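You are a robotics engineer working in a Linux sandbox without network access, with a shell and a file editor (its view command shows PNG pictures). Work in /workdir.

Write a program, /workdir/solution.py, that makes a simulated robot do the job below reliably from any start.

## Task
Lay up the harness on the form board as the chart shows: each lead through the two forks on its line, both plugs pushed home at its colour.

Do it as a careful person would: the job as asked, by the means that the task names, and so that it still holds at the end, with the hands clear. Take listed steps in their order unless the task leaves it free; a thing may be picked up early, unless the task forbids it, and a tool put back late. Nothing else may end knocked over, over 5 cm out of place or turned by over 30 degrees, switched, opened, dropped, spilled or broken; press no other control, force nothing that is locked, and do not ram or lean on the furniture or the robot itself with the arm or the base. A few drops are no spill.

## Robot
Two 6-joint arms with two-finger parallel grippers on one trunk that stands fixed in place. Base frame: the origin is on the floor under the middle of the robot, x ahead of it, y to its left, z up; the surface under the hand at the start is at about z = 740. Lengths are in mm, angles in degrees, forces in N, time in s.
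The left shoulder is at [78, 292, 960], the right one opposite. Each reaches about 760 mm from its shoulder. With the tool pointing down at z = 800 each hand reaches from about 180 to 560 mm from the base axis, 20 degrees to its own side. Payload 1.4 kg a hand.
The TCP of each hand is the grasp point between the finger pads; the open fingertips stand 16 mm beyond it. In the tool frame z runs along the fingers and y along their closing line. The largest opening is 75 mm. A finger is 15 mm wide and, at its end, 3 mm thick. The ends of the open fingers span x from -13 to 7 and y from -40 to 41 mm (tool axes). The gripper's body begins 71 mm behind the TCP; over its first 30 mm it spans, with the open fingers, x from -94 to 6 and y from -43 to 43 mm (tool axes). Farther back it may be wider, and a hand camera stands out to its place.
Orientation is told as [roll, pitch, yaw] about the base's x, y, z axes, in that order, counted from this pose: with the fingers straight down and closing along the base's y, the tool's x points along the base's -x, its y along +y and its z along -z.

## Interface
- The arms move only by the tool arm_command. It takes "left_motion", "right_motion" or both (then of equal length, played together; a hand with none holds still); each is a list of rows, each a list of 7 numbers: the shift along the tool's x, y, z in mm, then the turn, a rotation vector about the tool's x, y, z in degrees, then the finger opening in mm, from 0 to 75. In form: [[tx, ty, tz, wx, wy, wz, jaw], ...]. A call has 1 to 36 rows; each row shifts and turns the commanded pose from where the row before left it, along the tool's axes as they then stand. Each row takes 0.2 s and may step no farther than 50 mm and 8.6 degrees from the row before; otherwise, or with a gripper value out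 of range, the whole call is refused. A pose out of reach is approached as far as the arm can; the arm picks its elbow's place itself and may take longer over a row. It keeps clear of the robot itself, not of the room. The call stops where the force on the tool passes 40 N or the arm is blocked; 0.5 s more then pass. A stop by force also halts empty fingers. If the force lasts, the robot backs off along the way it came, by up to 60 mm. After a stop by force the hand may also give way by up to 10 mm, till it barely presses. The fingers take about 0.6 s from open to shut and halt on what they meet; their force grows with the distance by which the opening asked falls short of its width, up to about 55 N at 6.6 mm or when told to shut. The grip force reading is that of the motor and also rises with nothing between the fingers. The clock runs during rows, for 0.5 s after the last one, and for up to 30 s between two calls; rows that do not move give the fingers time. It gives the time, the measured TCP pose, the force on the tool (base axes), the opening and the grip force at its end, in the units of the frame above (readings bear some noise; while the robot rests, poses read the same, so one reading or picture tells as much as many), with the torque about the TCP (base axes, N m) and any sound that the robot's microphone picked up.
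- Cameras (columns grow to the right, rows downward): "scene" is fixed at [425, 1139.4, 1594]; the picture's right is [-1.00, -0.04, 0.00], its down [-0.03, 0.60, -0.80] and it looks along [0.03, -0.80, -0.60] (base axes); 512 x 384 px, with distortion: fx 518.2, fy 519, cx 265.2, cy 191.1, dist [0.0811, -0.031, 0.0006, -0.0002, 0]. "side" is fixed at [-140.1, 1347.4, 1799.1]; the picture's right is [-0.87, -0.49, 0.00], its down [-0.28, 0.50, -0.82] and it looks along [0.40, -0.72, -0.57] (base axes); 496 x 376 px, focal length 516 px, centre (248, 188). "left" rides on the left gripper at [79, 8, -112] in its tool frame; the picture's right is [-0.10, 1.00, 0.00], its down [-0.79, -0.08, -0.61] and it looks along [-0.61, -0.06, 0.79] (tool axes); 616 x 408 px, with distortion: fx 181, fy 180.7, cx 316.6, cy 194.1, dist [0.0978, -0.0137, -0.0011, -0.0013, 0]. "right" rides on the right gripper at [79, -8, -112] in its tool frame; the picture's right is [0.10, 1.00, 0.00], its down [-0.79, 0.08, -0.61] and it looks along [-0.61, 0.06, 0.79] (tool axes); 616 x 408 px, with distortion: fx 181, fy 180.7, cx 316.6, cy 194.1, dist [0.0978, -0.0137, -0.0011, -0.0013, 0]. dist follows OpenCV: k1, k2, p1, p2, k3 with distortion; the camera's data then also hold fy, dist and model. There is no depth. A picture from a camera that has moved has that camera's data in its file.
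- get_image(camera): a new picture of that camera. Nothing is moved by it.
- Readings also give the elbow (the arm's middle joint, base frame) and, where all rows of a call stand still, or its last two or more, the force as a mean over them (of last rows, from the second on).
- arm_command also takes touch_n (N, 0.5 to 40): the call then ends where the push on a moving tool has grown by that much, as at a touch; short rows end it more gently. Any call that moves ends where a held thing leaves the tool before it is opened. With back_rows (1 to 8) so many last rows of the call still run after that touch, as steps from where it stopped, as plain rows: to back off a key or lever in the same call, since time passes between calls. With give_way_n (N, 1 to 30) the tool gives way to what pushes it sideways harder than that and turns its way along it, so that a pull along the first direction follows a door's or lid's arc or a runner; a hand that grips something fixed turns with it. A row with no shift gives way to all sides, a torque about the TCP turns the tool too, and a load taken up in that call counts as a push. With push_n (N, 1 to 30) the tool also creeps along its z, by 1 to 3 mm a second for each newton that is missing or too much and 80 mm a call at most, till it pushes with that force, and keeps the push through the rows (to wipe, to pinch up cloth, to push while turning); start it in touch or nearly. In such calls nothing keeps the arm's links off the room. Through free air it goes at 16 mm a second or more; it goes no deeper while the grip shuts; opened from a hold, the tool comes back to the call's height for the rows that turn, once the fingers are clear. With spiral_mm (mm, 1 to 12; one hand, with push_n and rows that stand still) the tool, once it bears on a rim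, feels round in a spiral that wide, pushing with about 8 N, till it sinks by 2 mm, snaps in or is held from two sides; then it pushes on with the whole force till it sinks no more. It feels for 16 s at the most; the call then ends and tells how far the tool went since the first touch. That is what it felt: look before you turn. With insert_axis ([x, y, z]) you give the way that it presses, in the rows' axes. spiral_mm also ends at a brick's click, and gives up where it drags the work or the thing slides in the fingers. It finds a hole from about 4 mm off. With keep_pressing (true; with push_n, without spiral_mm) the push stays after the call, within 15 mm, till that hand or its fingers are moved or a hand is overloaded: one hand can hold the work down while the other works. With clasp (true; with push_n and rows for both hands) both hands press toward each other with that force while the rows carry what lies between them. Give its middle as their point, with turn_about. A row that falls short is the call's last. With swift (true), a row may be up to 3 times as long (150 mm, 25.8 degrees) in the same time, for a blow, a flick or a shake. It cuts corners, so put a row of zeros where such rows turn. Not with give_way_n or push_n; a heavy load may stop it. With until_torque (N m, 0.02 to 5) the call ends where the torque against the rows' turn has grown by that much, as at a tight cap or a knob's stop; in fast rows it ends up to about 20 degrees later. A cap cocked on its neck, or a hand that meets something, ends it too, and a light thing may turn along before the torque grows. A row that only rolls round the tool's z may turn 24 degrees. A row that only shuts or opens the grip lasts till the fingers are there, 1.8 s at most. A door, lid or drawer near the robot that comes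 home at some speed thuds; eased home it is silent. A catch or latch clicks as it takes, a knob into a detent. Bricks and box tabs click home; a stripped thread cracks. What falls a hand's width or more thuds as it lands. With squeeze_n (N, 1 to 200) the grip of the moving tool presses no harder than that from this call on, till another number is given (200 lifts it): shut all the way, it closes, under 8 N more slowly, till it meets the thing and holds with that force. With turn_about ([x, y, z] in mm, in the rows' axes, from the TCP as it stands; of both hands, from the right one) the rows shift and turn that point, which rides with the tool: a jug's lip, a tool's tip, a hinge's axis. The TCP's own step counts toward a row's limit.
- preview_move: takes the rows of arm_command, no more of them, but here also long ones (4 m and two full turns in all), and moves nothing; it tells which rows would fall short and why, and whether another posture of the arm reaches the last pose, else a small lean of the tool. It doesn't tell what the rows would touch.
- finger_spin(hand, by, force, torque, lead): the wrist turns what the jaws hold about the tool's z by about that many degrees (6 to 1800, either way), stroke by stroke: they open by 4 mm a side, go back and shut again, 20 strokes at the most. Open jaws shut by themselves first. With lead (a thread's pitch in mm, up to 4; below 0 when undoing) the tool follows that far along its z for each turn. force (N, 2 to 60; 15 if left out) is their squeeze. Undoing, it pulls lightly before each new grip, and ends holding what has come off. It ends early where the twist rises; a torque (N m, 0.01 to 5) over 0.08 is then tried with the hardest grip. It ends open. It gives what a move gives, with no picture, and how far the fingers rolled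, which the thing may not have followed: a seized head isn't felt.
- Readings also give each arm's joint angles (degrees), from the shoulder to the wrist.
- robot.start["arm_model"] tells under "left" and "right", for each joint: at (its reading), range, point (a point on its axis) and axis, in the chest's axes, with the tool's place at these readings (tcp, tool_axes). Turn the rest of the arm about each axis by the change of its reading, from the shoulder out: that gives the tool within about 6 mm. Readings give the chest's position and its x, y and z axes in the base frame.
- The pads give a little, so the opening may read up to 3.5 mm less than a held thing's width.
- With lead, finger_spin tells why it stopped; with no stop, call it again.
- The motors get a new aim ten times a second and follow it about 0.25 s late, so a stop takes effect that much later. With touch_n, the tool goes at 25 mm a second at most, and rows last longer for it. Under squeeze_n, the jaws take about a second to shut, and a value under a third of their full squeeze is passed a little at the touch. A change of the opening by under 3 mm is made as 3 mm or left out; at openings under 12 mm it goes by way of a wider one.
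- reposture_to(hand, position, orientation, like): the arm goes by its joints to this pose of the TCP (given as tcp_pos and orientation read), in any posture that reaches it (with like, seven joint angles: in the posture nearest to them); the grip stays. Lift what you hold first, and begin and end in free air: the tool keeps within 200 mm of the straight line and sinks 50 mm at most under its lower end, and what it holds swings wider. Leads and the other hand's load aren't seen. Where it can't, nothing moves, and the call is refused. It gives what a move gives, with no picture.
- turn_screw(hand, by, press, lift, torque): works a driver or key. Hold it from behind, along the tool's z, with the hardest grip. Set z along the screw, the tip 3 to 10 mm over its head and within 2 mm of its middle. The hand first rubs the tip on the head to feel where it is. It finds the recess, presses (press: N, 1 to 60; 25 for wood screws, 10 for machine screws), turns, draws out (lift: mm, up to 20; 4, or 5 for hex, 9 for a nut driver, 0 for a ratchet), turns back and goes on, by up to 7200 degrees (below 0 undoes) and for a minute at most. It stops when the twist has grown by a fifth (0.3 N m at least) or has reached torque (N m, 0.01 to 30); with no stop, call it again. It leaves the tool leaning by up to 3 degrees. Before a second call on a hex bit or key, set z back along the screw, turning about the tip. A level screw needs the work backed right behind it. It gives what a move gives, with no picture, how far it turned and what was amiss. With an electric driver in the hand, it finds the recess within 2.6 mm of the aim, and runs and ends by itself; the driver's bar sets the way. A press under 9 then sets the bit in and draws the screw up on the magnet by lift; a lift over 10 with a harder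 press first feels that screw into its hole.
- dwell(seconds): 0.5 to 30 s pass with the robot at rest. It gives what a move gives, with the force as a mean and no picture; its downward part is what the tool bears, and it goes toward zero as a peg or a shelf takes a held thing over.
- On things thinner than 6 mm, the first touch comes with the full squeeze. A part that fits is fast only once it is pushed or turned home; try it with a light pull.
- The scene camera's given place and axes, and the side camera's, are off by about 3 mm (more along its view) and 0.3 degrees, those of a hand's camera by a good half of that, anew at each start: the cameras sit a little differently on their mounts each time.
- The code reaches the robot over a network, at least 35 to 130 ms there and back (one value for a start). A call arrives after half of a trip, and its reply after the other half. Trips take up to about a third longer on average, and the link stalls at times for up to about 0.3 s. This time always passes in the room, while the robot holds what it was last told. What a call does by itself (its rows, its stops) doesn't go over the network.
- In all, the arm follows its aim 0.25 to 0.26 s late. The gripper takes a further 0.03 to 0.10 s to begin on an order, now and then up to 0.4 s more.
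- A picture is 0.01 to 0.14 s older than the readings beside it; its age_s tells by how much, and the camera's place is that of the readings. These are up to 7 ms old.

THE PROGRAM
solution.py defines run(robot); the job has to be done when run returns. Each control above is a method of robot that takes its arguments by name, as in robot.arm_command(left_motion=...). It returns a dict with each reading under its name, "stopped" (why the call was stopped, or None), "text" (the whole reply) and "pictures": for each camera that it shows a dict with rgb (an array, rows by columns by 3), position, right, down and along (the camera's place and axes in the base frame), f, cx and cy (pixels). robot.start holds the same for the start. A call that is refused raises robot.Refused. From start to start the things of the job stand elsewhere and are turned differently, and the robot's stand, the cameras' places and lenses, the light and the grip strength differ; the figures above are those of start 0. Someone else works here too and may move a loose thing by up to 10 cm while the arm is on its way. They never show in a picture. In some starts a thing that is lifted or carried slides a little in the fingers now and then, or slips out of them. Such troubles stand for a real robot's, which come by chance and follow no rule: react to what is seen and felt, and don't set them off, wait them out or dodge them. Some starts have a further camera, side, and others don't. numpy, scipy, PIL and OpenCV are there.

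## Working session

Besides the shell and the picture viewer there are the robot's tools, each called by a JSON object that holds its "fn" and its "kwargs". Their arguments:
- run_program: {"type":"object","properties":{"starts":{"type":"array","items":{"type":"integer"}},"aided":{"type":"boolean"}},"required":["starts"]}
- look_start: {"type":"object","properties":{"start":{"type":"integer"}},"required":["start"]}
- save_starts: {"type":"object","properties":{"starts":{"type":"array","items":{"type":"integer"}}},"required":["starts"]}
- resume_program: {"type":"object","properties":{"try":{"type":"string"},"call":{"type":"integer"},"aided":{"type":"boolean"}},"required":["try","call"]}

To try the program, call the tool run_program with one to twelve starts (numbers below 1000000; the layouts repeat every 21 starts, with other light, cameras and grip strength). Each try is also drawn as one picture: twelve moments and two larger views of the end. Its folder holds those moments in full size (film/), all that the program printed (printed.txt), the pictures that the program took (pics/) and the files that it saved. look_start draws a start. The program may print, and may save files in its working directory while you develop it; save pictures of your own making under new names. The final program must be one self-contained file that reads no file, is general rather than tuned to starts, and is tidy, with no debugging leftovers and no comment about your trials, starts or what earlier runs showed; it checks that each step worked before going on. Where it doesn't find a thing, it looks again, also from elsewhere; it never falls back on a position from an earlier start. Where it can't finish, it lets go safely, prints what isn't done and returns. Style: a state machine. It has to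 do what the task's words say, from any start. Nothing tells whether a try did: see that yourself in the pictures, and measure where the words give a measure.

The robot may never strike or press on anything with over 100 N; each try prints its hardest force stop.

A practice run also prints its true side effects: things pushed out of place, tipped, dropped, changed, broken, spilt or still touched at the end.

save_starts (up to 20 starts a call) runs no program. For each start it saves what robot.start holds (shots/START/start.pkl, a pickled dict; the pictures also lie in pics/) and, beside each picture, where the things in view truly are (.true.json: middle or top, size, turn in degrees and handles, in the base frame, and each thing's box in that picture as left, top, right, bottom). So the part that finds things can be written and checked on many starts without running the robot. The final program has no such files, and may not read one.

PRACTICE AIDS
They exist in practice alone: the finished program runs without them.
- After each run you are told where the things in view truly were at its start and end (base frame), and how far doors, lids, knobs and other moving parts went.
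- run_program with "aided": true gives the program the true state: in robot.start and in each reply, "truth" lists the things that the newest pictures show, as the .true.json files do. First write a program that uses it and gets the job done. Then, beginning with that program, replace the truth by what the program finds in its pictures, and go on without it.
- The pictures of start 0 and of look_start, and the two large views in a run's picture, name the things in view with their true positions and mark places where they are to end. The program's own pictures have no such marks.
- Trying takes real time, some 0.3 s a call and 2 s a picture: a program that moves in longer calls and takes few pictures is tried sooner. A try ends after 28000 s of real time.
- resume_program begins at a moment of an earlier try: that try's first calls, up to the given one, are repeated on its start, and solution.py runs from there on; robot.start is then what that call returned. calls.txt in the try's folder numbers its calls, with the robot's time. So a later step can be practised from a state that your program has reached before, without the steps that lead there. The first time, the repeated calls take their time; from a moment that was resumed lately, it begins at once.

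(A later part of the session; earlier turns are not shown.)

```bash
cd /workdir; mkdir -p dev; cat > dev/util.py <<'EOF'
import numpy as np, cv2, pickle, json
from PIL import Image
def cam_of(p):
    R=np.array([p['right'],p['down'],p['along']],float)
    u,s,vt=np.linalg.svd(R); R=u@vt
    return dict(R=R,t=np.array(p['position'],float),f=p['f'],fy=p.get('fy',p['f']),cx=p['cx'],cy=p['cy'],dist=np.array(p.get('dist',[0]*5),float))
def project(c,P):
    P=np.asarray(P,float)
    q=(P-c['t'])@c['R'].T
    z=np.maximum(q[...,2],1e-6)
    x=q[...,0]/z;y=q[...,1]/z
    k1,k2,p1,p2,k3=c['dist']
    r2=x*x+y*y
    rad=1+k1*r2+k2*r2**2+k3*r2**3
    xd=x*rad+2*p1*x*y+p2*(r2+2*x*x); yd=y*rad+p1*(r2+2*y*y)+2*p2*x*y
    out=np.stack([c['f']*xd+c['cx'],c['fy']*yd+c['cy']],-1)
    out[(q[...,2]<1)|(r2>5)]=-1e4
    return out
def ortho(img,c,z,x0,x1,y0,y1,s=1.0):
    # rows: x from x1 (top) to x0; cols: y from y1 (left) to y0
    xs=np.arange(x1,x0,-1/s); ys=np.arange(y1,y0,-1/s)
    X,Y=np.meshgrid(xs,ys,indexing='ij')
    uv=project(c,np.stack([X,Y,np.full_like(X,z)],-1)).astype(np.float32)
    return cv2.remap(img,uv[...,0],uv[...,1],cv2.INTER_CUBIC)
def load_pic(path):
    path=path.replace('.png','').replace('.json','')
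    p=json.load(open(path+'.json')); p['rgb']=np.array(Image.open(path+'.png').convert('RGB')); return p
def save(img,name): Image.fromarray(img).save(name)
EOF
python3 -c "
import sys; sys.path.insert(0,'dev')
from util import *
rows=[]
for i in [8,12,16,18,5,14]:
    d=pickle.load(open(f'shots/{i}/start.pkl','rb')); p=d['pictures']['scene']
    o=ortho(p['rgb'],cam_of(p),752,300,950,-650,600,0.64)
    rows.append(o)
save(np.vstack([np.hstack(rows[k:k+2]) for k in (0,2,4)]),'tmp/o.png')
"
```

```text
(no output)
```

View /workdir/tmp/o.png

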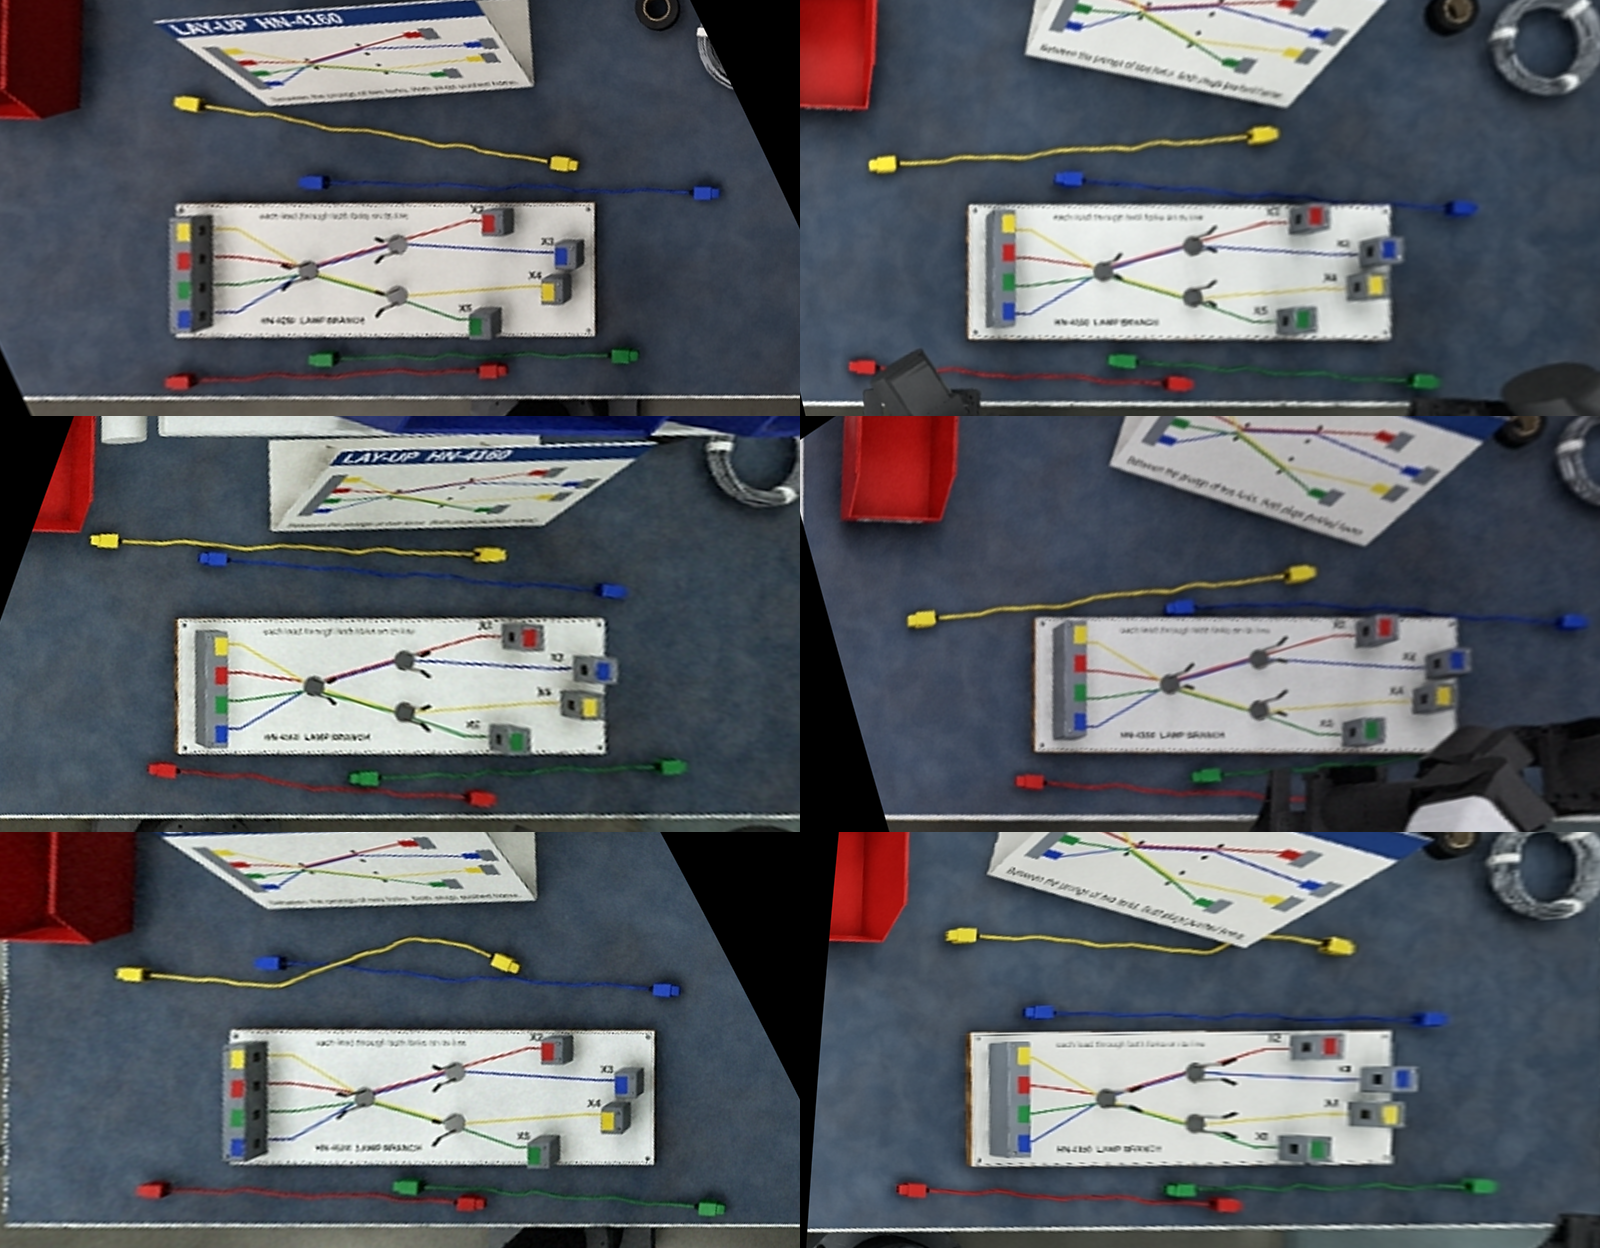

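```bash
cd /workdir; cat > dev/kin0.py <<'EOF'
import numpy as np, pickle
from scipy.spatial.transform import Rotation as Rot
np.set_printoptions(precision=2,suppress=True,linewidth=150)
def fk(m,q):
    R=np.eye(3);t=np.zeros(3); pts=[];axs=[]
    for i in range(7):
        a=np.array(m['axis'][i]);p=np.array(m['point'][i])
        pts.append(R@p+t);axs.append(R@a)
        if np.linalg.norm(a)<.5: continue
        Ri=Rot.from_rotvec(a/np.linalg.norm(a)*np.radians(q[i]-m['at'][i])).as_matrix()
        t=t+R@(p-Ri@p);R=R@Ri
    return R@np.array(m['tcp'])+t, R@np.array(m['tool_axes']).T, np.array(pts),np.array(axs)
if __name__=='__main__':
  for s in [0,1,13]:
    d=pickle.load(open(f'shots/{s}/start.pkl','rb'))
    for h in ['left','right']:
        m=d['arm_model'][h]
        p,R,pts,axs=fk(m,[0,0,0,90,90,90,0])
        print(s,h,p,R.ravel()); 
        if s==0: print(np.hstack([pts,axs]))
EOF
python3 dev/kin0.py
```

```text
0 left [280.99 300.    83.75] [-1.  0. -0. -0.  1.  0.  0.  0. -1.]
[[ 60.   300.   -40.9    0.     0.    -1.  ]
 [ 80.   299.92   0.     0.     1.     0.  ]
 [ 80.   299.92   0.     0.     0.     0.  ]
 [ 79.97 299.95 264.     0.     1.    -0.  ]
 [325.   300.   324.06   0.     1.     0.  ]
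 [364.49 300.   249.99   1.    -0.     0.  ]
 [324.99 299.96 214.76   0.    -0.     1.  ]]
0 right [ 281.04 -300.03   83.71] [-1. -0.  0. -0.  1. -0. -0. -0. -1.]
[[  60.   -300.    -40.9     0.      0.      1.  ]
 [  79.97 -299.97   -0.     -0.      1.      0.  ]
 [  79.97 -299.97   -0.      0.      0.      0.  ]
 [  79.97 -299.97  264.     -0.      1.      0.  ]
 [ 324.95 -299.98  324.     -0.      1.      0.  ]
 [ 364.54 -300.    250.04   -1.     -0.     -0.  ]
 [ 325.07 -299.97  214.7     0.     -0.     -1.  ]]
1 left [280.99 299.98  83.67] [-1.  0. -0.  0.  1.  0. -0.  0. -1.]
1 right [ 281.04 -300.04   83.64] [-1.  0.  0.  0.  1. -0. -0. -0. -1.]
13 left [281.02 300.04  83.74] [-1.  0.  0.  0.  1.  0. -0. -0. -1.]
13 right [ 281.02 -299.98   83.65] [-1.  0.  0.  0.  1. -0. -0. -0. -1.]
```

```bash
cd /workdir; cat > dev/kin.py <<'EOF'
import numpy as np, pickle
from scipy.spatial.transform import Rotation as Rot
np.set_printoptions(precision=1,suppress=True,linewidth=170)
def rot(ax,deg): 
    return Rot.from_rotvec(np.radians(deg)*np.array({'x':[1,0,0],'y':[0,1,0],'z':[0,0,1]}[ax],float)).as_matrix()
DOWN=np.diag([-1.,1,-1])
LIM=np.array([[-148,173],[-88,118],[2,175],[-88,88],[2,178],[-118,118]])
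def fk(hand,q):
    s=1 if hand=='right' else -1
    q1,q2,q3,q4,q5,q6=q
    R=rot('z',s*q1); p=np.array([60,-300*s,960.])+R@[20,0,0]; pts=[p]
    R=R@rot('y',q2); p=p+R@[0,0,264]; pts.append(p)
    R=R@rot('y',q3-90); p=p+R@[245,0,60]; pts.append(p)
    R=R@rot('y',q4-90); p=p+R@[0,0,-74]; pts.append(p)
    R=R@rot('x',-s*(q5-90))@rot('z',-s*q6); p=p+R@[-44,0,-166.3]; pts.append(p)
    return p,R@DOWN,pts
def ik(hand,p,Rt):
    """returns q, wrist distance"""
    s=1 if hand=='right' else -1
    R=Rt@DOWN
    w5=np.array(p)-R@[-44,0,-166.3]-[60,-300*s,960]
    az=np.degrees(np.arctan2(w5[1],w5[0]))
    M=rot('z',-az)@R
    a,b,c=Rot.from_matrix(M).as_euler('YXZ',degrees=True)
    w=rot('z',-az)@w5-rot('y',a)@[0,0,-74]-[20,0,0]
    d=np.hypot(w[0],w[2]); L1=264;L2=np.hypot(245,60)
    ce=(d*d-L1*L1-L2*L2)/(2*L1*L2)
    e=np.degrees(np.arccos(np.clip(ce,-1,1)))
    q3=e+np.degrees(np.arctan2(60,245))
    q2=np.degrees(np.arctan2(w[0],w[2])-np.arctan2(L2*np.sin(np.radians(e)),L1+L2*np.cos(np.radians(e))))
    q4=a+180-q2-q3
    return np.array([s*az,q2,q3,q4,90-s*b,-s*c]),d
def margin(q): return np.min(np.minimum(q-LIM[:,0],LIM[:,1]-q))
if __name__=='__main__':
    d=pickle.load(open('shots/0/start.pkl','rb'))
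    for h in ['left','right']:
        q=np.delete(d[h+'_joint angles'],2); p,R,_=fk(h,q); print(p,d[h+'_tcp_pos'],ik(h,p,R))
    import kin0
    for h in ['left','right']:
        q=[20,30,50,40,60,70]; print(fk(h,q)[:2],kin0.fk(d['arm_model'][h],np.insert(q,2,0))[:2],ik(h,*fk(h,q)[:2]))
    for name,h,P in [('red B','right',[605,-135,772]),('red B+60','right',[605,-75,772]),('red B-90','right',[605,-225,772]),('yel A','left',[592,250,772]),('yel A-90','left',[592,160,772]),('yel A+60','left',[592,310,772]),('blue B','right',[553,-250,772]),('blue B','right',[553,-340,772])]:
        for yaw in (90,-90):
          for roll in (0,5,10,15):
            out=[]
            for th in range(-60,61,15):
                R=rot('y',-roll)@rot('x',th)@rot('z',yaw)@DOWN
                q,dd=ik(h,P,R)
                out.append('%4d%s'%(dd,' ' if margin(q)>0 and dd<516 else '*' if dd>=516 else '!'))
            print(name,'camera side y',np.sign(R[1,0]),'roll',roll,' '.join(out))
EOF
cd dev; ln -s ../shots shots; python3 kin.py
```

```text
[ 281.4  178.6 1031.1] [281.7, 178.5, 1031.2] (array([24.3,  5.2, 87.5, 87.2, 89.5, 24.3]), np.float64(413.05381200189066))
[ 315.9 -109.1  982.6] [316.3, -109.5, 982.5] (array([32.7, 18.3, 82.6, 78.9, 90.4, 32.4]), np.float64(425.90860615579226))
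(array([ 532.61,    1.39, 1178.56]), array([[-0.82, -0.2 ,  0.53],
       [-0.57,  0.39, -0.73],
       [-0.06, -0.9 , -0.43]])) (array([532.59,   1.39, 218.6 ]), array([[-0.82, -0.2 ,  0.53],
       [-0.57,  0.39, -0.73],
       [-0.06, -0.9 , -0.43]])) (array([20., 30., 50., 40., 60., 70.]), np.float64(490.6529253424052))
(array([ 532.61,   -1.39, 1178.56]), array([[-0.82,  0.2 ,  0.53],
       [ 0.57,  0.39,  0.73],
       [-0.06,  0.9 , -0.43]])) (array([532.53,  -1.33, 218.65]), array([[-0.82,  0.2 ,  0.53],
       [ 0.57,  0.39,  0.73],
       [-0.06,  0.9 , -0.43]])) (array([20., 30., 50., 40., 60., 70.]), np.float64(490.6529253424052))
red B camera side y -1.0 roll 0  672*  642*  614*  589*  566*  546*  531*  521*  516*
red B camera side y -1.0 roll 5  667*  632*  600*  571*  546*  526*  510   502   499 
red B camera side y -1.0 roll 10  661*  622*  586*  554*  527*  505   490   482   483 
red B camera side y -1.0 roll 15  656*  611*  572*  537*  507   485   470   464   466 
red B camera side y 1.0 roll 0  642*  609*  581*  558*  540*  529*  523*  523*  529*
red B camera side y 1.0 roll 5  630*  593*  562*  538*  520*  509   506   509   519*
red B camera side y 1.0 roll 10  619*  577*  543*  517*  499   490   489   496   509 
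red B camera side y 1.0 roll 15  608*  562*  525*  497   479   471   472   482   499 
red B+60 camera side y -1.0 roll 0  709*  678*  647*  617*  590*  564*  543*  525*  512 
red B+60 camera side y -1.0 roll 5  704*  668*  634*  601*  571*  544*  523*  507   495 
red B+60 camera side y -1.0 roll 10  699*  659*  620*  584*  552*  525*  503   488   480 
red B+60 camera side y -1.0 roll 15  694*  649*  607*  568*  534*  505   484   470   465 
red B+60 camera side y 1.0 roll 0  676*  641*  608*  580*  556*  538*  526*  520*  519*
red B+60 camera side y 1.0 roll 5  665*  626*  590*  560*  536*  519*  510   507   509 
red B+60 camera side y 1.0 roll 10  655*  611*  573*  541*  517*  501   493   494   500 
red B+60 camera side y 1.0 roll 15  645*  597*  555*  521*  497   482   477   481   491 
red B-90 camera side y -1.0 roll 0  623*  596*  573*  554*  540*  530*  526*  527*  537*
red B-90 camera side y -1.0 roll 5  616*  584*  557*  536*  519*  509   505   508   521*
red B-90 camera side y -1.0 roll 10  610*  572*  542*  517*  499   488   484   489   504 
red B-90 camera side y -1.0 roll 15  603*  561*  526*  499   479   466   463   469   488 
red B-90 camera side y 1.0 roll 0  597*  569*  549*  536*  528*  526*  530*  540*  557*
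red B-90 camera side y 1.0 roll 5  583*  552*  529*  514   507   507   513   526*  547*
red B-90 camera side y 1.0 roll 10  570*  534*  509   493   486   487   496   513   538*
red B-90 camera side y 1.0 roll 15  557*  516*  489   472   465   468   480   499   528*
yel A camera side y -1.0 roll 0  555*  535*  522*  515   514   519*  530*  548*  573*
yel A camera side y -1.0 roll 5  545*  521*  505   496   493   498   510   530*  560*
yel A camera side y -1.0 roll 10  536*  508   488   476   472   476   489   512   546*
yel A camera side y -1.0 roll 15  527*  495   472   457   452   455   469   494   532*
yel A camera side y 1.0 roll 0  533*  519*  514   515   522*  535*  551*  573*  600*
yel A camera side y 1.0 roll 5  517*  500   493   494   502   516*  536*  561*  592*
yel A camera side y 1.0 roll 10  501   480   472   472   481   497   520*  549*  585*
yel A camera side y 1.0 roll 15  485   461   451   451   461   479   504   537*  578*
yel A-90 camera side y -1.0 roll 0  523*  514   510   513   523*  538*  559*  585*  618*
yel A-90 camera side y -1.0 roll 5  513   500   493   494   502   517*  540*  569*  606*
yel A-90 camera side y -1.0 roll 10  503   486   476   475   482   497   521*  553*  594*
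yel A-90 camera side y -1.0 roll 15  493   472   460   456   461   476   502   537*  582*
yel A-90 camera side y 1.0 roll 0  508   508   515   528*  545*  566*  590*  618*  647*
yel A-90 camera side y 1.0 roll 5  490   489   494   507   525*  548*  576*  607*  642*
yel A-90 camera side y 1.0 roll 10  474   469   474   486   505   531*  561*  596*  636*
yel A-90 camera side y 1.0 roll 15  457   450   453   466   486   513   547*  586*  630*
yel A+60 camera side y -1.0 roll 0  580*  556*  538*  525*  517*  515   518*  528*  548*
yel A+60 camera side y -1.0 roll 5  573*  543*  521*  506   496   493   497   510   533*
yel A+60 camera side y -1.0 roll 10  564*  531*  505   487   475   472   476   491   517*
yel A+60 camera side y -1.0 roll 15  556*  518*  489   468   455   450   456   472   502 
yel A+60 camera side y 1.0 roll 0  556*  534*  521*  515   515   521*  532*  548*  571*
yel A+60 camera side y 1.0 roll 5  541*  516*  501   494   494   502   515   535*  563*
yel A+60 camera side y 1.0 roll 10  526*  497   480   472   473   482   499   522*  555*
yel A+60 camera side y 1.0 roll 15  512!  479   459   451   453   463   482   510   546*
blue B camera side y -1.0 roll 0  566*  538*  515   497   484   477   475   481   496 
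blue B camera side y -1.0 roll 5  559*  526*  500   479   464   455   454   461   480 
blue B camera side y -1.0 roll 10  552*  514   484   460   443   434   433   442   464 
blue B camera side y -1.0 roll 15  545*  503   468   442   423   413   412   423   448 
blue B camera side y 1.0 roll 0  538*  511   492   481   475   477   484   497   519*
blue B camera side y 1.0 roll 5  525*  493   472   459   455   457   467   484   510 
blue B camera side y 1.0 roll 10  511!  476   452   438   434   438   450   471   501 
blue B camera side y 1.0 roll 15  498!  458   432   417   413   419   434   458   492 
blue B camera side y -1.0 roll 0  523*  501   486   478   475   479   490   507   534*
blue B camera side y -1.0 roll 5  514   488   469   458   454   458   469   490   520*
blue B camera side y -1.0 roll 10  505   475   453   439   434   437   449   472   506!
blue B camera side y -1.0 roll 15  496   461   436   420   413   415   429   454   493!
blue B camera side y 1.0 roll 0  500   483   476   476   482   494   511   533*  561*
blue B camera side y 1.0 roll 5  484   464   455   455   462   476   496   521*  554*
blue B camera side y 1.0 roll 10  468   445   434   433   441   457   480   509   547*
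blue B camera side y 1.0 roll 15  452   426   413   412   421   438   464   498   540*
```

```bash
cd /workdir; cat > solution.py <<'EOF'
import numpy as np, time, pickle
from scipy.spatial.transform import Rotation as Rot
np.set_printoptions(precision=1,suppress=True,linewidth=170)
def rot(ax,deg): 
    return Rot.from_rotvec(np.radians(deg)*np.array({'x':[1,0,0],'y':[0,1,0],'z':[0,0,1]}[ax],float)).as_matrix()
DOWN=np.diag([-1.,1,-1])
def pose(r,h): return np.array(r[h+'_tcp_pos']),Rot.from_euler('xyz',r[h+'_orientation'],degrees=True).as_matrix()@DOWN
def rows(p0,R0,p1,R1,jaw,step=35,turn=7):
    rv=Rot.from_matrix(R0.T@R1).as_rotvec()
    n=int(max(1,np.ceil(np.linalg.norm(p1-p0)/step),np.ceil(np.degrees(np.linalg.norm(rv))/turn)))
    out=[];R=R0
    for i in range(n):
        out.append([*map(float,R.T@(p1-p0)/n),*map(float,np.degrees(rv)/n),jaw]); R=R@Rot.from_rotvec(rv/n).as_matrix()
    return out
def run(robot):
    print(dir(robot))
    r=robot.start; cmd={h:pose(r,h) for h in ('left','right')}
    log=[]
    def go(h,p,R,jaw=75,pic=True):
        p=np.array(p,float); t=time.time()
        r=robot.arm_command(**{h+'_motion':rows(*cmd[h],p,R,jaw)}); cmd[h]=(p,R)
        pm,Rm=pose(r,h)
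        print(h,p,'err',pm-p,np.degrees(Rot.from_matrix(Rm@R.T).as_rotvec()),'F',r[h+'_contact_force'],r['stopped'],list(r['pictures']),'t',r['time'],round(time.time()-t,1),r[h+'_joint angles'])
        if len(log)==0: print(r['text'],list(r))
        log.append({k:v for k,v in r.items() if k!='pictures'})
        if pic and h not in r['pictures']:
            t=time.time();g=robot.get_image(camera=h); print('pic',round(time.time()-t,1),g.get('time'))
            if len(log)==1: print(g['text'],list(g))
    go('right',[330,-300,950],DOWN)
    robot.get_image(camera='scene')
    go('left',[520,250,900],rot('y',-15)@DOWN)
    go('left',[520,250,850],rot('z',90)@DOWN)
    go('left',[500,250,830],rot('z',90)@DOWN)
    go('left',[550,220,840],rot('z',90)@DOWN)
    go('left',[470,200,840],rot('z',90)@DOWN)
    go('left',[520,100,880],rot('y',-15)@DOWN)
    go('left',[520,100,860],rot('z',-90)@DOWN)
    go('left',[520,250,850],rot('z',-90)@DOWN)
    go('left',[400,424,860],rot('z',-90)@DOWN)
    go('left',[416,424,790],rot('z',-90)@DOWN)
    go('left',[416,424,790],DOWN)
    go('left',[416,424,790],rot('z',90)@DOWN)
    go('left',[330,300,950],DOWN)
    go('right',[520,-200,900],rot('y',-15)@DOWN)
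    go('right',[520,-250,850],rot('z',-90)@DOWN)
    go('right',[520,-220,835],rot('z',-90)@DOWN)
    go('right',[470,-120,840],rot('z',-90)@DOWN)
    go('right',[570,-130,850],rot('y',-15)@rot('z',-90)@DOWN)
    go('right',[520,-50,880],rot('y',-15)@DOWN)
    go('right',[520,-200,850],rot('z',90)@DOWN)
    go('right',[520,-260,850],rot('z',90)@DOWN)
    go('right',[330,-300,950],DOWN)
    pickle.dump(log,open('log.pkl','wb'))
EOF
```

```text
(no output)
```

{"fn": "run_program", "kwargs": {"starts": [0], "aided": true}}

```text
start 0: the program ran to its end; ended at 53 s after 47 calls; force stops 0; side effects: none; picture: runs/003_start0/film.png
truly, at the start (base frame, mm): red lead middle [383.0, 181.0, 743.0]; red plug middle [416.0, 424.0, 747.0], turned -8.0 degrees; red plug middle [350.0, -61.0, 747.0], turned 172.0 degrees; blue lead middle [689.0, -54.0, 743.0]; blue plug middle [744.0, 248.0, 747.0], turned -9.0 degrees; blue plug middle [648.0, -358.0, 747.0], turned 170.0 degrees; yellow lead middle [694.0, 65.0, 743.0]; yellow plug middle [698.0, 355.0, 747.0], turned -10.0 degrees; yellow plug middle [715.0, -224.0, 747.0], turned 167.0 degrees; green lead middle [379.0, -75.0, 743.0]; green plug middle [396.0, 160.0, 747.0], turned -4.0 degrees; green plug middle [361.0, -309.0, 747.0], turned 176.0 degrees
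truly, at the end (base frame, mm): red lead middle [383.0, 181.0, 743.0]; red plug middle [416.0, 424.0, 747.0], turned -8.0 degrees; red plug middle [350.0, -61.0, 747.0], turned 172.0 degrees; blue lead middle [689.0, -54.0, 743.0]; blue plug middle [744.0, 248.0, 747.0], turned -9.0 degrees; blue plug middle [648.0, -358.0, 747.0], turned 170.0 degrees; yellow lead middle [694.0, 65.0, 743.0]; yellow plug middle [698.0, 355.0, 747.0], turned -10.0 degrees; yellow plug middle [715.0, -224.0, 747.0], turned 167.0 degrees; green lead middle [379.0, -75.0, 743.0]; green plug middle [396.0, 160.0, 747.0], turned -4.0 degrees; green plug middle [361.0, -309.0, 747.0], turned 176.0 degrees
20. 100. 860.] err [12.9 -3.5  3.7] [-3.6 -5.  10.9] F [0.3, 0.9, -0.9] None [] t 17.5 2.6 [27.0, 71.8, 0.0, 17.4, 84.7, 89.6, -52.1]
pic 1.2 None
left [520. 250. 850.] err [-27.4  -1.4  -4.5] [-1.  -1.2 10.5] F [1.6, -0.6, 0.2] None [] t 19.3 1.3 [11.9, 43.3, 0.0, 75.5, 59.8, 89.4, -67.6]
pic 1.1 None
left [400. 424. 860.] err [-56.2 -27.  -13.5] [-1.2 -0.9 10.4] F [1.5, 0.8, 0.5] None [] t 21.5 1.8 [-11.2, 12.5, 0.0, 122.3, 44.4, 88.7, -90.8]
pic 1.6 None
left [416. 424. 790.] err [-52.5 -21.9  -4.2] [-1.1 -2.2 10.3] F [-1.2, 0.0, 0.1] None [] t 22.9 1.1 [-11.4, 23.7, 0.0, 124.0, 30.2, 88.7, -91.0]
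pic 0.9 None
left [416. 424. 790.] err [-56.6 -24.6  -9. ] [-1.3 -1.8  9.8] F [-0.4, -0.9, -0.2] None [] t 26.2 2.6 [-18.1, 31.8, 0.0, 111.9, 34.8, 88.4, -8.3]
pic 1.2 None
left [416. 424. 790.] err [-57.1 -25.7 -13.2] [-1.5 -0.8  9.3] F [1.8, 0.7, 0.0] None [] t 29.5 2.3 [-26.7, 28.0, 0.0, 120.4, 31.4, 88.3, 72.6]
pic 1.7 None
left [330. 300. 950.] err [-39.7 -34.4 -14.9] [-1.6 -0.5 10.8] F [-1.9, 0.3, -0.6] None [] t 32.8 1.8 [4.6, 0.8, 0.0, 114.0, 64.4, 88.5, 15.3]
pic 1.1 None
right [ 520. -200.  900.] err [-6.  -3.5  2. ] [0.4 0.2 0.4] F [-2.7, -0.2, -0.3] None [] t 34.9 1.2 [11.9, 41.1, 0.0, 65.7, 58.7, 92.6, 11.2]
pic 1.6 None
right [ 520. -250.  850.] err [3.1 1.  6.6] [-0.3 -0.8  0.8] F [1.5, 0.6, 0.4] None [] t 38.2 1.9 [1.0, 46.7, 0.0, 67.2, 65.3, 90.3, 90.1]
pic 1.1 None
right [ 520. -220.  835.] err [ 3.  -3.8  6.6] [-0.2 -0.9  0.4] F [0.0, 0.3, 1.3] None [] t 39.1 0.5 [4.1, 47.6, 0.0, 69.0, 62.6, 90.3, 93.6]
pic 0.8 None
right [ 470. -120.  840.] err [ 1.   0.1 -6.7] [-0.5  1.   0.3] F [1.3, -0.4, -0.1] None [] t 40.7 0.8 [18.4, 42.6, 0.0, 79.8, 58.7, 90.1, 108.1]
pic 1.0 None
right [ 570. -130.  850.] err [-5.4  6.2  3.4] [0.4 0.5 0.1] F [-3.4, -0.7, 0.1] None [] t 42.1 0.8 [15.8, 47.9, 0.0, 67.5, 50.5, 93.5, 105.3]
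pic 0.7 None
right [520. -50. 880.] err [0.8 1.8 5.7] [ 0.8 -0.4 -0.6] F [-1.3, -0.2, 0.3] None [] t 45.4 1.8 [28.5, 65.0, 0.0, 25.5, 75.6, 96.8, 28.4]
pic 1.0 None
right [ 520. -200.  850.] err [ -0.7   1.7 -10.2] [ 0.   1.1 -0.1] F [1.4, 0.4, -0.7] None [] t 48.7 2.4 [17.5, 54.9, 0.0, 56.1, 70.1, 89.6, -72.4]
pic 1.6 None
right [ 520. -260.  850.] err [-2.   2.7 -9.1] [ 0.   1.2 -0.3] F [2.7, 0.1, -0.1] None [] t 49.9 0.9 [10.6, 50.4, 0.0, 64.1, 66.7, 89.8, -79.1]
pic 0.9 None
right [ 330. -300.  950.] err [ 5.3  1.6 -1.9] [ 0.  -0.3  0.6] F [0.3, -0.3, 1.6] None [] t 53.2 2.6 [0.4, 10.4, 0.0, 100.4, 68.9, 90.0, -0.2]
pic 1.2 None
```

```bash
cd /workdir; ls runs/003_start0 runs/003_start0/pics; head -60 runs/003_start0/printed.txt | cut -c1-900; head -20 runs/003_start0/calls.txt | cut -c1-300
```

```text
runs/003_start0:
calls.txt
film
film.png
log.pkl
pics
printed.txt
solution.py

runs/003_start0/pics:
000_left.json
000_left.png
000_right.json
000_right.png
000_scene.json
000_scene.png
000_side.json
000_side.png
002_right.json
002_right.png
003_scene.json
003_scene.png
005_left.json
005_left.png
008_left.json
008_left.png
010_left.json
010_left.png
012_left.json
012_left.png
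014_left.json
014_left.png
017_left.json
017_left.png
019_left.json
019_left.png
021_left.json
021_left.png
024_left.json
024_left.png
026_left.json
026_left.png
028_left.json
028_left.png
031_left.json
031_left.png
033_left.json
033_left.png
036_right.json
036_right.png
038_right.json
038_right.png
040_right.json
040_right.png
043_right.json
043_right.png
045_right.json
045_right.png
047_right.json
047_right.png
050_right.json
050_right.png
052_right.json
052_right.png
054_right.json
054_right.png
['Refused', '__class__', '__delattr__', '__dict__', '__dir__', '__doc__', '__eq__', '__firstlineno__', '__format__', '__ge__', '__getattr__', '__getattribute__', '__getstate__', '__gt__', '__hash__', '__init__', '__init_subclass__', '__le__', '__lt__', '__module__', '__ne__', '__new__', '__reduce__', '__reduce_ex__', '__repr__', '__setattr__', '__sizeof__', '__static_attributes__', '__str__', '__subclasshook__', '__weakref__', '_answer', '_n', 'start']
right [ 330. -300.  950.] err [ 2.2 -0.8 -2.7] [-0.6  0.8 -0.2] F [1.0, -0.3, 0.5] None [] t 1.8 1.4 [0.1, 10.7, 0.0, 100.4, 69.6, 90.6, 0.3]
time: 1.8
left_tcp_pos: [281.8, 178.6, 1031.2]
left_orientation: [-0.5, 0.1, 0.0]
left_contact_force: [0.0, 0.0, 0.3]
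left_torque: [0.04, -0.02, -0.02]
left_gripper_width: 75.0
left_grip_force: 0.1
left_joint angles: [24.3, 5.2, 0.0, 87.5, 87.2, 89.5, 24.2]
left_elbow: [100.0, 282.2, 1223.1]
right_tcp_pos: [332.2, -300.8, 947.3]
right_orientation: [-0.6, 0.8, -0.2]
right_contact_force: [1.0, -0.3, 0.5]
right_torque: [-0.02, 0.0, -0.03]
right_gripper_width: 75.0
right_grip_force: 0.0
right_joint angles: [0.1, 10.7, 0.0, 100.4, 69.6, 90.6, 0.3]
right_elbow: [128.9, -300.0, 1218.9]
right joints allow a turn about the tool's z of: [120.0, -120.0]
chest position: [-0.1, 0.1, 960.0]
chest axes: [[1.0, 0.0, 0.0], [0.0, 1.0, 0.0], [0.0, 0.0, 1.0]] ['stopped', 'text', 'time', 'left_tcp_pos', 'left_orientation', 'left_contact_force', 'left_torque', 'left_gripper_width', 'left_grip_force', 'left_joint angles', 'left_elbow', 'right_tcp_pos', 'right_orientation', 'right_contact_force', 'right_torque', 'right_gripper_width', 'right_grip_force', 'right_joint angles', 'right_elbow', "right joints allow a turn about the tool's z of", 'chest position', 'chest axes', 'truth', 'pictures']
pic 1.8 None
taken ['stopped', 'text', 'taken', 'truth', 'pictures']
left [520. 250. 900.] err [-5.3 -2.7  1.6] [-0.2  0.3  0.1] F [-2.3, 0.4, -0.7] None [] t 4.4 1.5 [6.6, 39.5, 0.0, 68.5, 57.4, 91.6, 6.5]
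pic 1.1 None
left [520. 250. 850.] err [ 2.1 -0.5  5.8] [ 0.5 -0.8 -0.4] F [1.0, -1.0, 0.7] None [] t 7.8 2.2 [1.0, 46.4, 0.0, 67.8, 65.0, 90.5, 90.5]
pic 1.5 None
left [500. 250. 830.] err [ -3.1   0.5 -11.1] [ 0.5  1.7 -0.4] F [2.3, -0.7, 0.0] None [] t 8.7 0.6 [0.9, 45.2, 0.0, 78.7, 57.8, 90.5, 90.5]
pic 0.8 None
left [550. 220. 840.] err [-1.5  4.4  1.7] [ 0.5 -0.2 -0. ] F [-4.1, 1.7, -0.8] None [] t 9.8 0.7 [3.9, 55.6, 0.0, 54.3, 69.9, 90.5, 93.9]
pic 0.9 None
left [470. 200. 840.] err [-1.4  2.7 -6.8] [0.5 0.7 0. ] F [1.8, 0.0, 0.2] None [] t 11.1 0.9 [7.6, 37.8, 0.0, 88.1, 54.9, 90.4, 97.6]
pic 0.8 None
left [520. 100. 880.] err [-0.7  1.4  4.1] [-0.3 -0.5  0.7] F [-3.3, 1.6, 0.3] None [] t 14.4 1.7 [23.4, 51.9, 0.0, 50.8, 63.0, 96.0, 23.4]
pic 1.3 None
left [520. 100. 860.] err [12.9 -3.5  3.7] [-3.6 -5.  10.9] F [0.3, 0.9, -0.9] None [] t 17.5 2.6 [27.0, 71.8, 0.0, 17.4, 84.7, 89.6, -52.1]
pic 1.2 None
left [520. 250. 850.] err [-27.4  -1.4  -4.5] [-1.  -1.2 10.5] F [1.6, -0.6, 0.2] None [] t 19.3 1.3 [11.9, 43.3, 0.0, 75.5, 59.8, 89.4, -67.6]
pic 1.1 None
left [400. 424. 860.] err [-56.2 -27.  -13.5] [-1.2 -0.9 10.4] F [1.5, 0.8, 0.5] None [] t 21.5 1.8 [-11.2, 12.5, 0.0, 122.3, 44.4, 88.7, -90.8]
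pic 1.6 None
left [416. 424. 790.] err [-52.5 -21.9  -4.2] [-1.1 -2.2 10.3] F [-1.2, 0.0, 0.1] None [] t 22.9 1.1 [-11.4, 23.7, 0.0, 124.0, 30.2, 88.7, -91.0]
pic 0.9 None
left [416. 424. 790.] err [-56.6 -24.6  -9. ] [-1.3 -1.8  9.8] F [-0.4, -0.9, -0.2] None [] t 26.2 2.6 [-18.1, 31.8, 0.0, 111.9, 34.8, 88.4, -8.3]
pic 1.2 None
left [416. 424. 790.] err [-57.1 -25.7 -13.2] [-1.5 -0.8  9.3] F [1.8, 0.7, 0.0] None [] t 29.5 2.3 [-26.7, 28.0, 0.0, 120.4, 31.4, 88.3, 72.6]
pic 1.7 None
left [330. 300. 950.] err [-39.7 -34.4 -14.9] [-1.6 -0.5 10.8] F [-1.9, 0.3, -0.6] None [] t 32.8 1.8 [4.6, 0.8, 0.0, 114.0, 64.4, 88.5, 15.3]
pic 1.1 None
right [ 520. -200.  900.] err [-6.  -3.5  2. ] [0.4 0.2 0.4] F [-2.7, -0.2, -0.3] None [] t 34.9 1.2 [11.9, 41.1, 0.0, 65.7, 58.7, 92.6, 11.2]
pic 1.6 None
right [ 520. -250.  850.] err [3.1 1.  6.6] [-0.3 -0.8  0.8] F [1.5, 0.6, 0.4] None [] t 38.2 1.9 [1.0, 46.7, 0.0, 67.2, 65.3, 90.3, 90.1]
pic 1.1 None
right [ 520. -220.  835.] err [ 3.  -3.8  6.6] [-0.2 -0.9  0.4] F [0.0, 0.3, 1.3] None [] t 39.1 0.5 [4.1, 47.6, 0.0, 69.0, 62.6, 90.3, 93.6]
pic 0.8 None
right [ 470. -120.  840.] err [ 1.   0.1 -6.7] [-0.5  1.   0.3] F [1.3, -0.4, -0.1] None [] t 40.7 0.8 [18.4, 42.6, 0.0, 79.8, 58.7, 90.1, 108.1]
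pic 1.0 None
right [ 570. -130.  850.] err [-5.4  6.2  3.4] [0.4 0.5 0.1] F [-3.4, -0.7, 0.1] None [] t 42.1 0.8 [15.8, 47.9, 0.0, 67.5, 50.5, 93.5, 105.3]
pic 0.7 None
1 1.8 s arm_command
2 1.9 s get_image
3 2.0 s get_image
4 4.4 s arm_command
5 4.5 s get_image
6 7.8 s arm_command
7 7.9 s get_image
8 8.7 s arm_command
9 8.8 s get_image
10 9.8 s arm_command
11 9.9 s get_image
12 11.1 s arm_command
13 11.2 s get_image
14 14.4 s arm_command
15 14.5 s get_image
16 17.5 s arm_command
17 17.6 s get_image
18 19.3 s arm_command
19 19.4 s get_image
20 21.5 s arm_command
```

View /workdir/runs/003_start0/film.png

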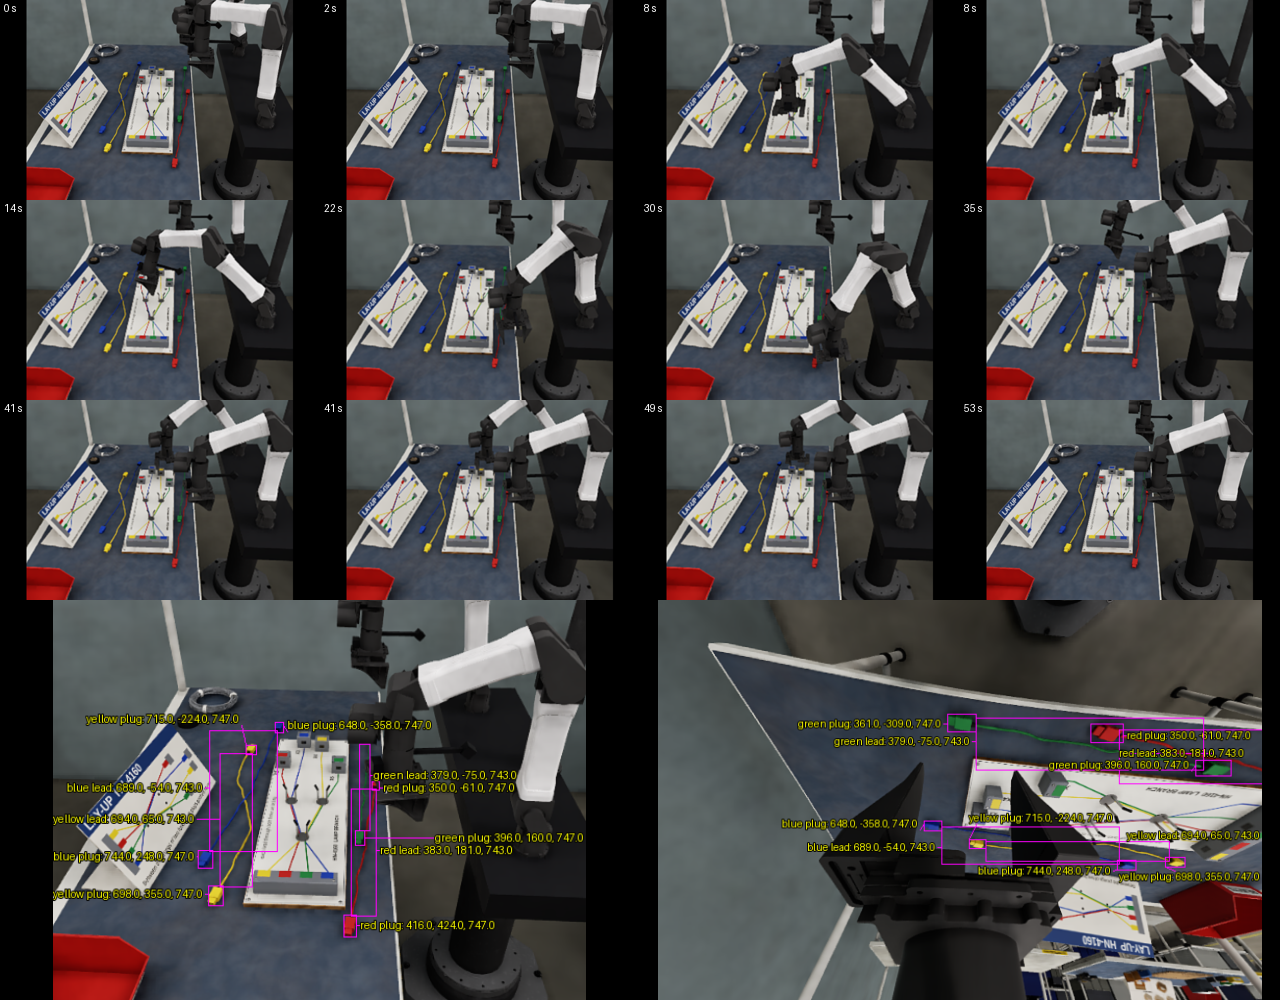

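```bash
cd /workdir; cat > dev/mont.py <<'EOF'
import sys
from PIL import Image, ImageDraw
def mont(files,out,cols=2,scale=1.0,crop=None):
    ims=[]
    for f in files:
        im=Image.open(f).convert('RGB')
        if crop: im=im.crop(crop)
        im=im.resize((int(im.width*scale),int(im.height*scale)),Image.LANCZOS)
        ImageDraw.Draw(im).text((3,3),f.split('/')[-1],fill=(255,0,255)); ims.append(im)
    w=max(i.width for i in ims);h=max(i.height for i in ims)
    W=Image.new('RGB',(w*cols,h*((len(ims)+cols-1)//cols)))
    for j,im in enumerate(ims): W.paste(im,((j%cols)*w,(j//cols)*h))
    W.save(out)
if __name__=='__main__':
    crop=None;a=sys.argv[1:]
    if a[0].startswith('crop='): crop=tuple(int(v) for v in a[0][5:].split(','));a=a[1:]
    mont(a[3:],a[0],int(a[1]),float(a[2]),crop)
EOF
P=runs/003_start0/pics; python3 dev/mont.py tmp/a.png 2 1.3 $P/005_left.png $P/008_left.png $P/010_left.png $P/012_left.png $P/014_left.png $P/021_left.png;  python3 dev/mont.py tmp/b.png 2 1.3 $P/036_right.png $P/038_right.png $P/043_right.png $P/045_right.png $P/047_right.png $P/052_right.png
```

```text
(no output)
```

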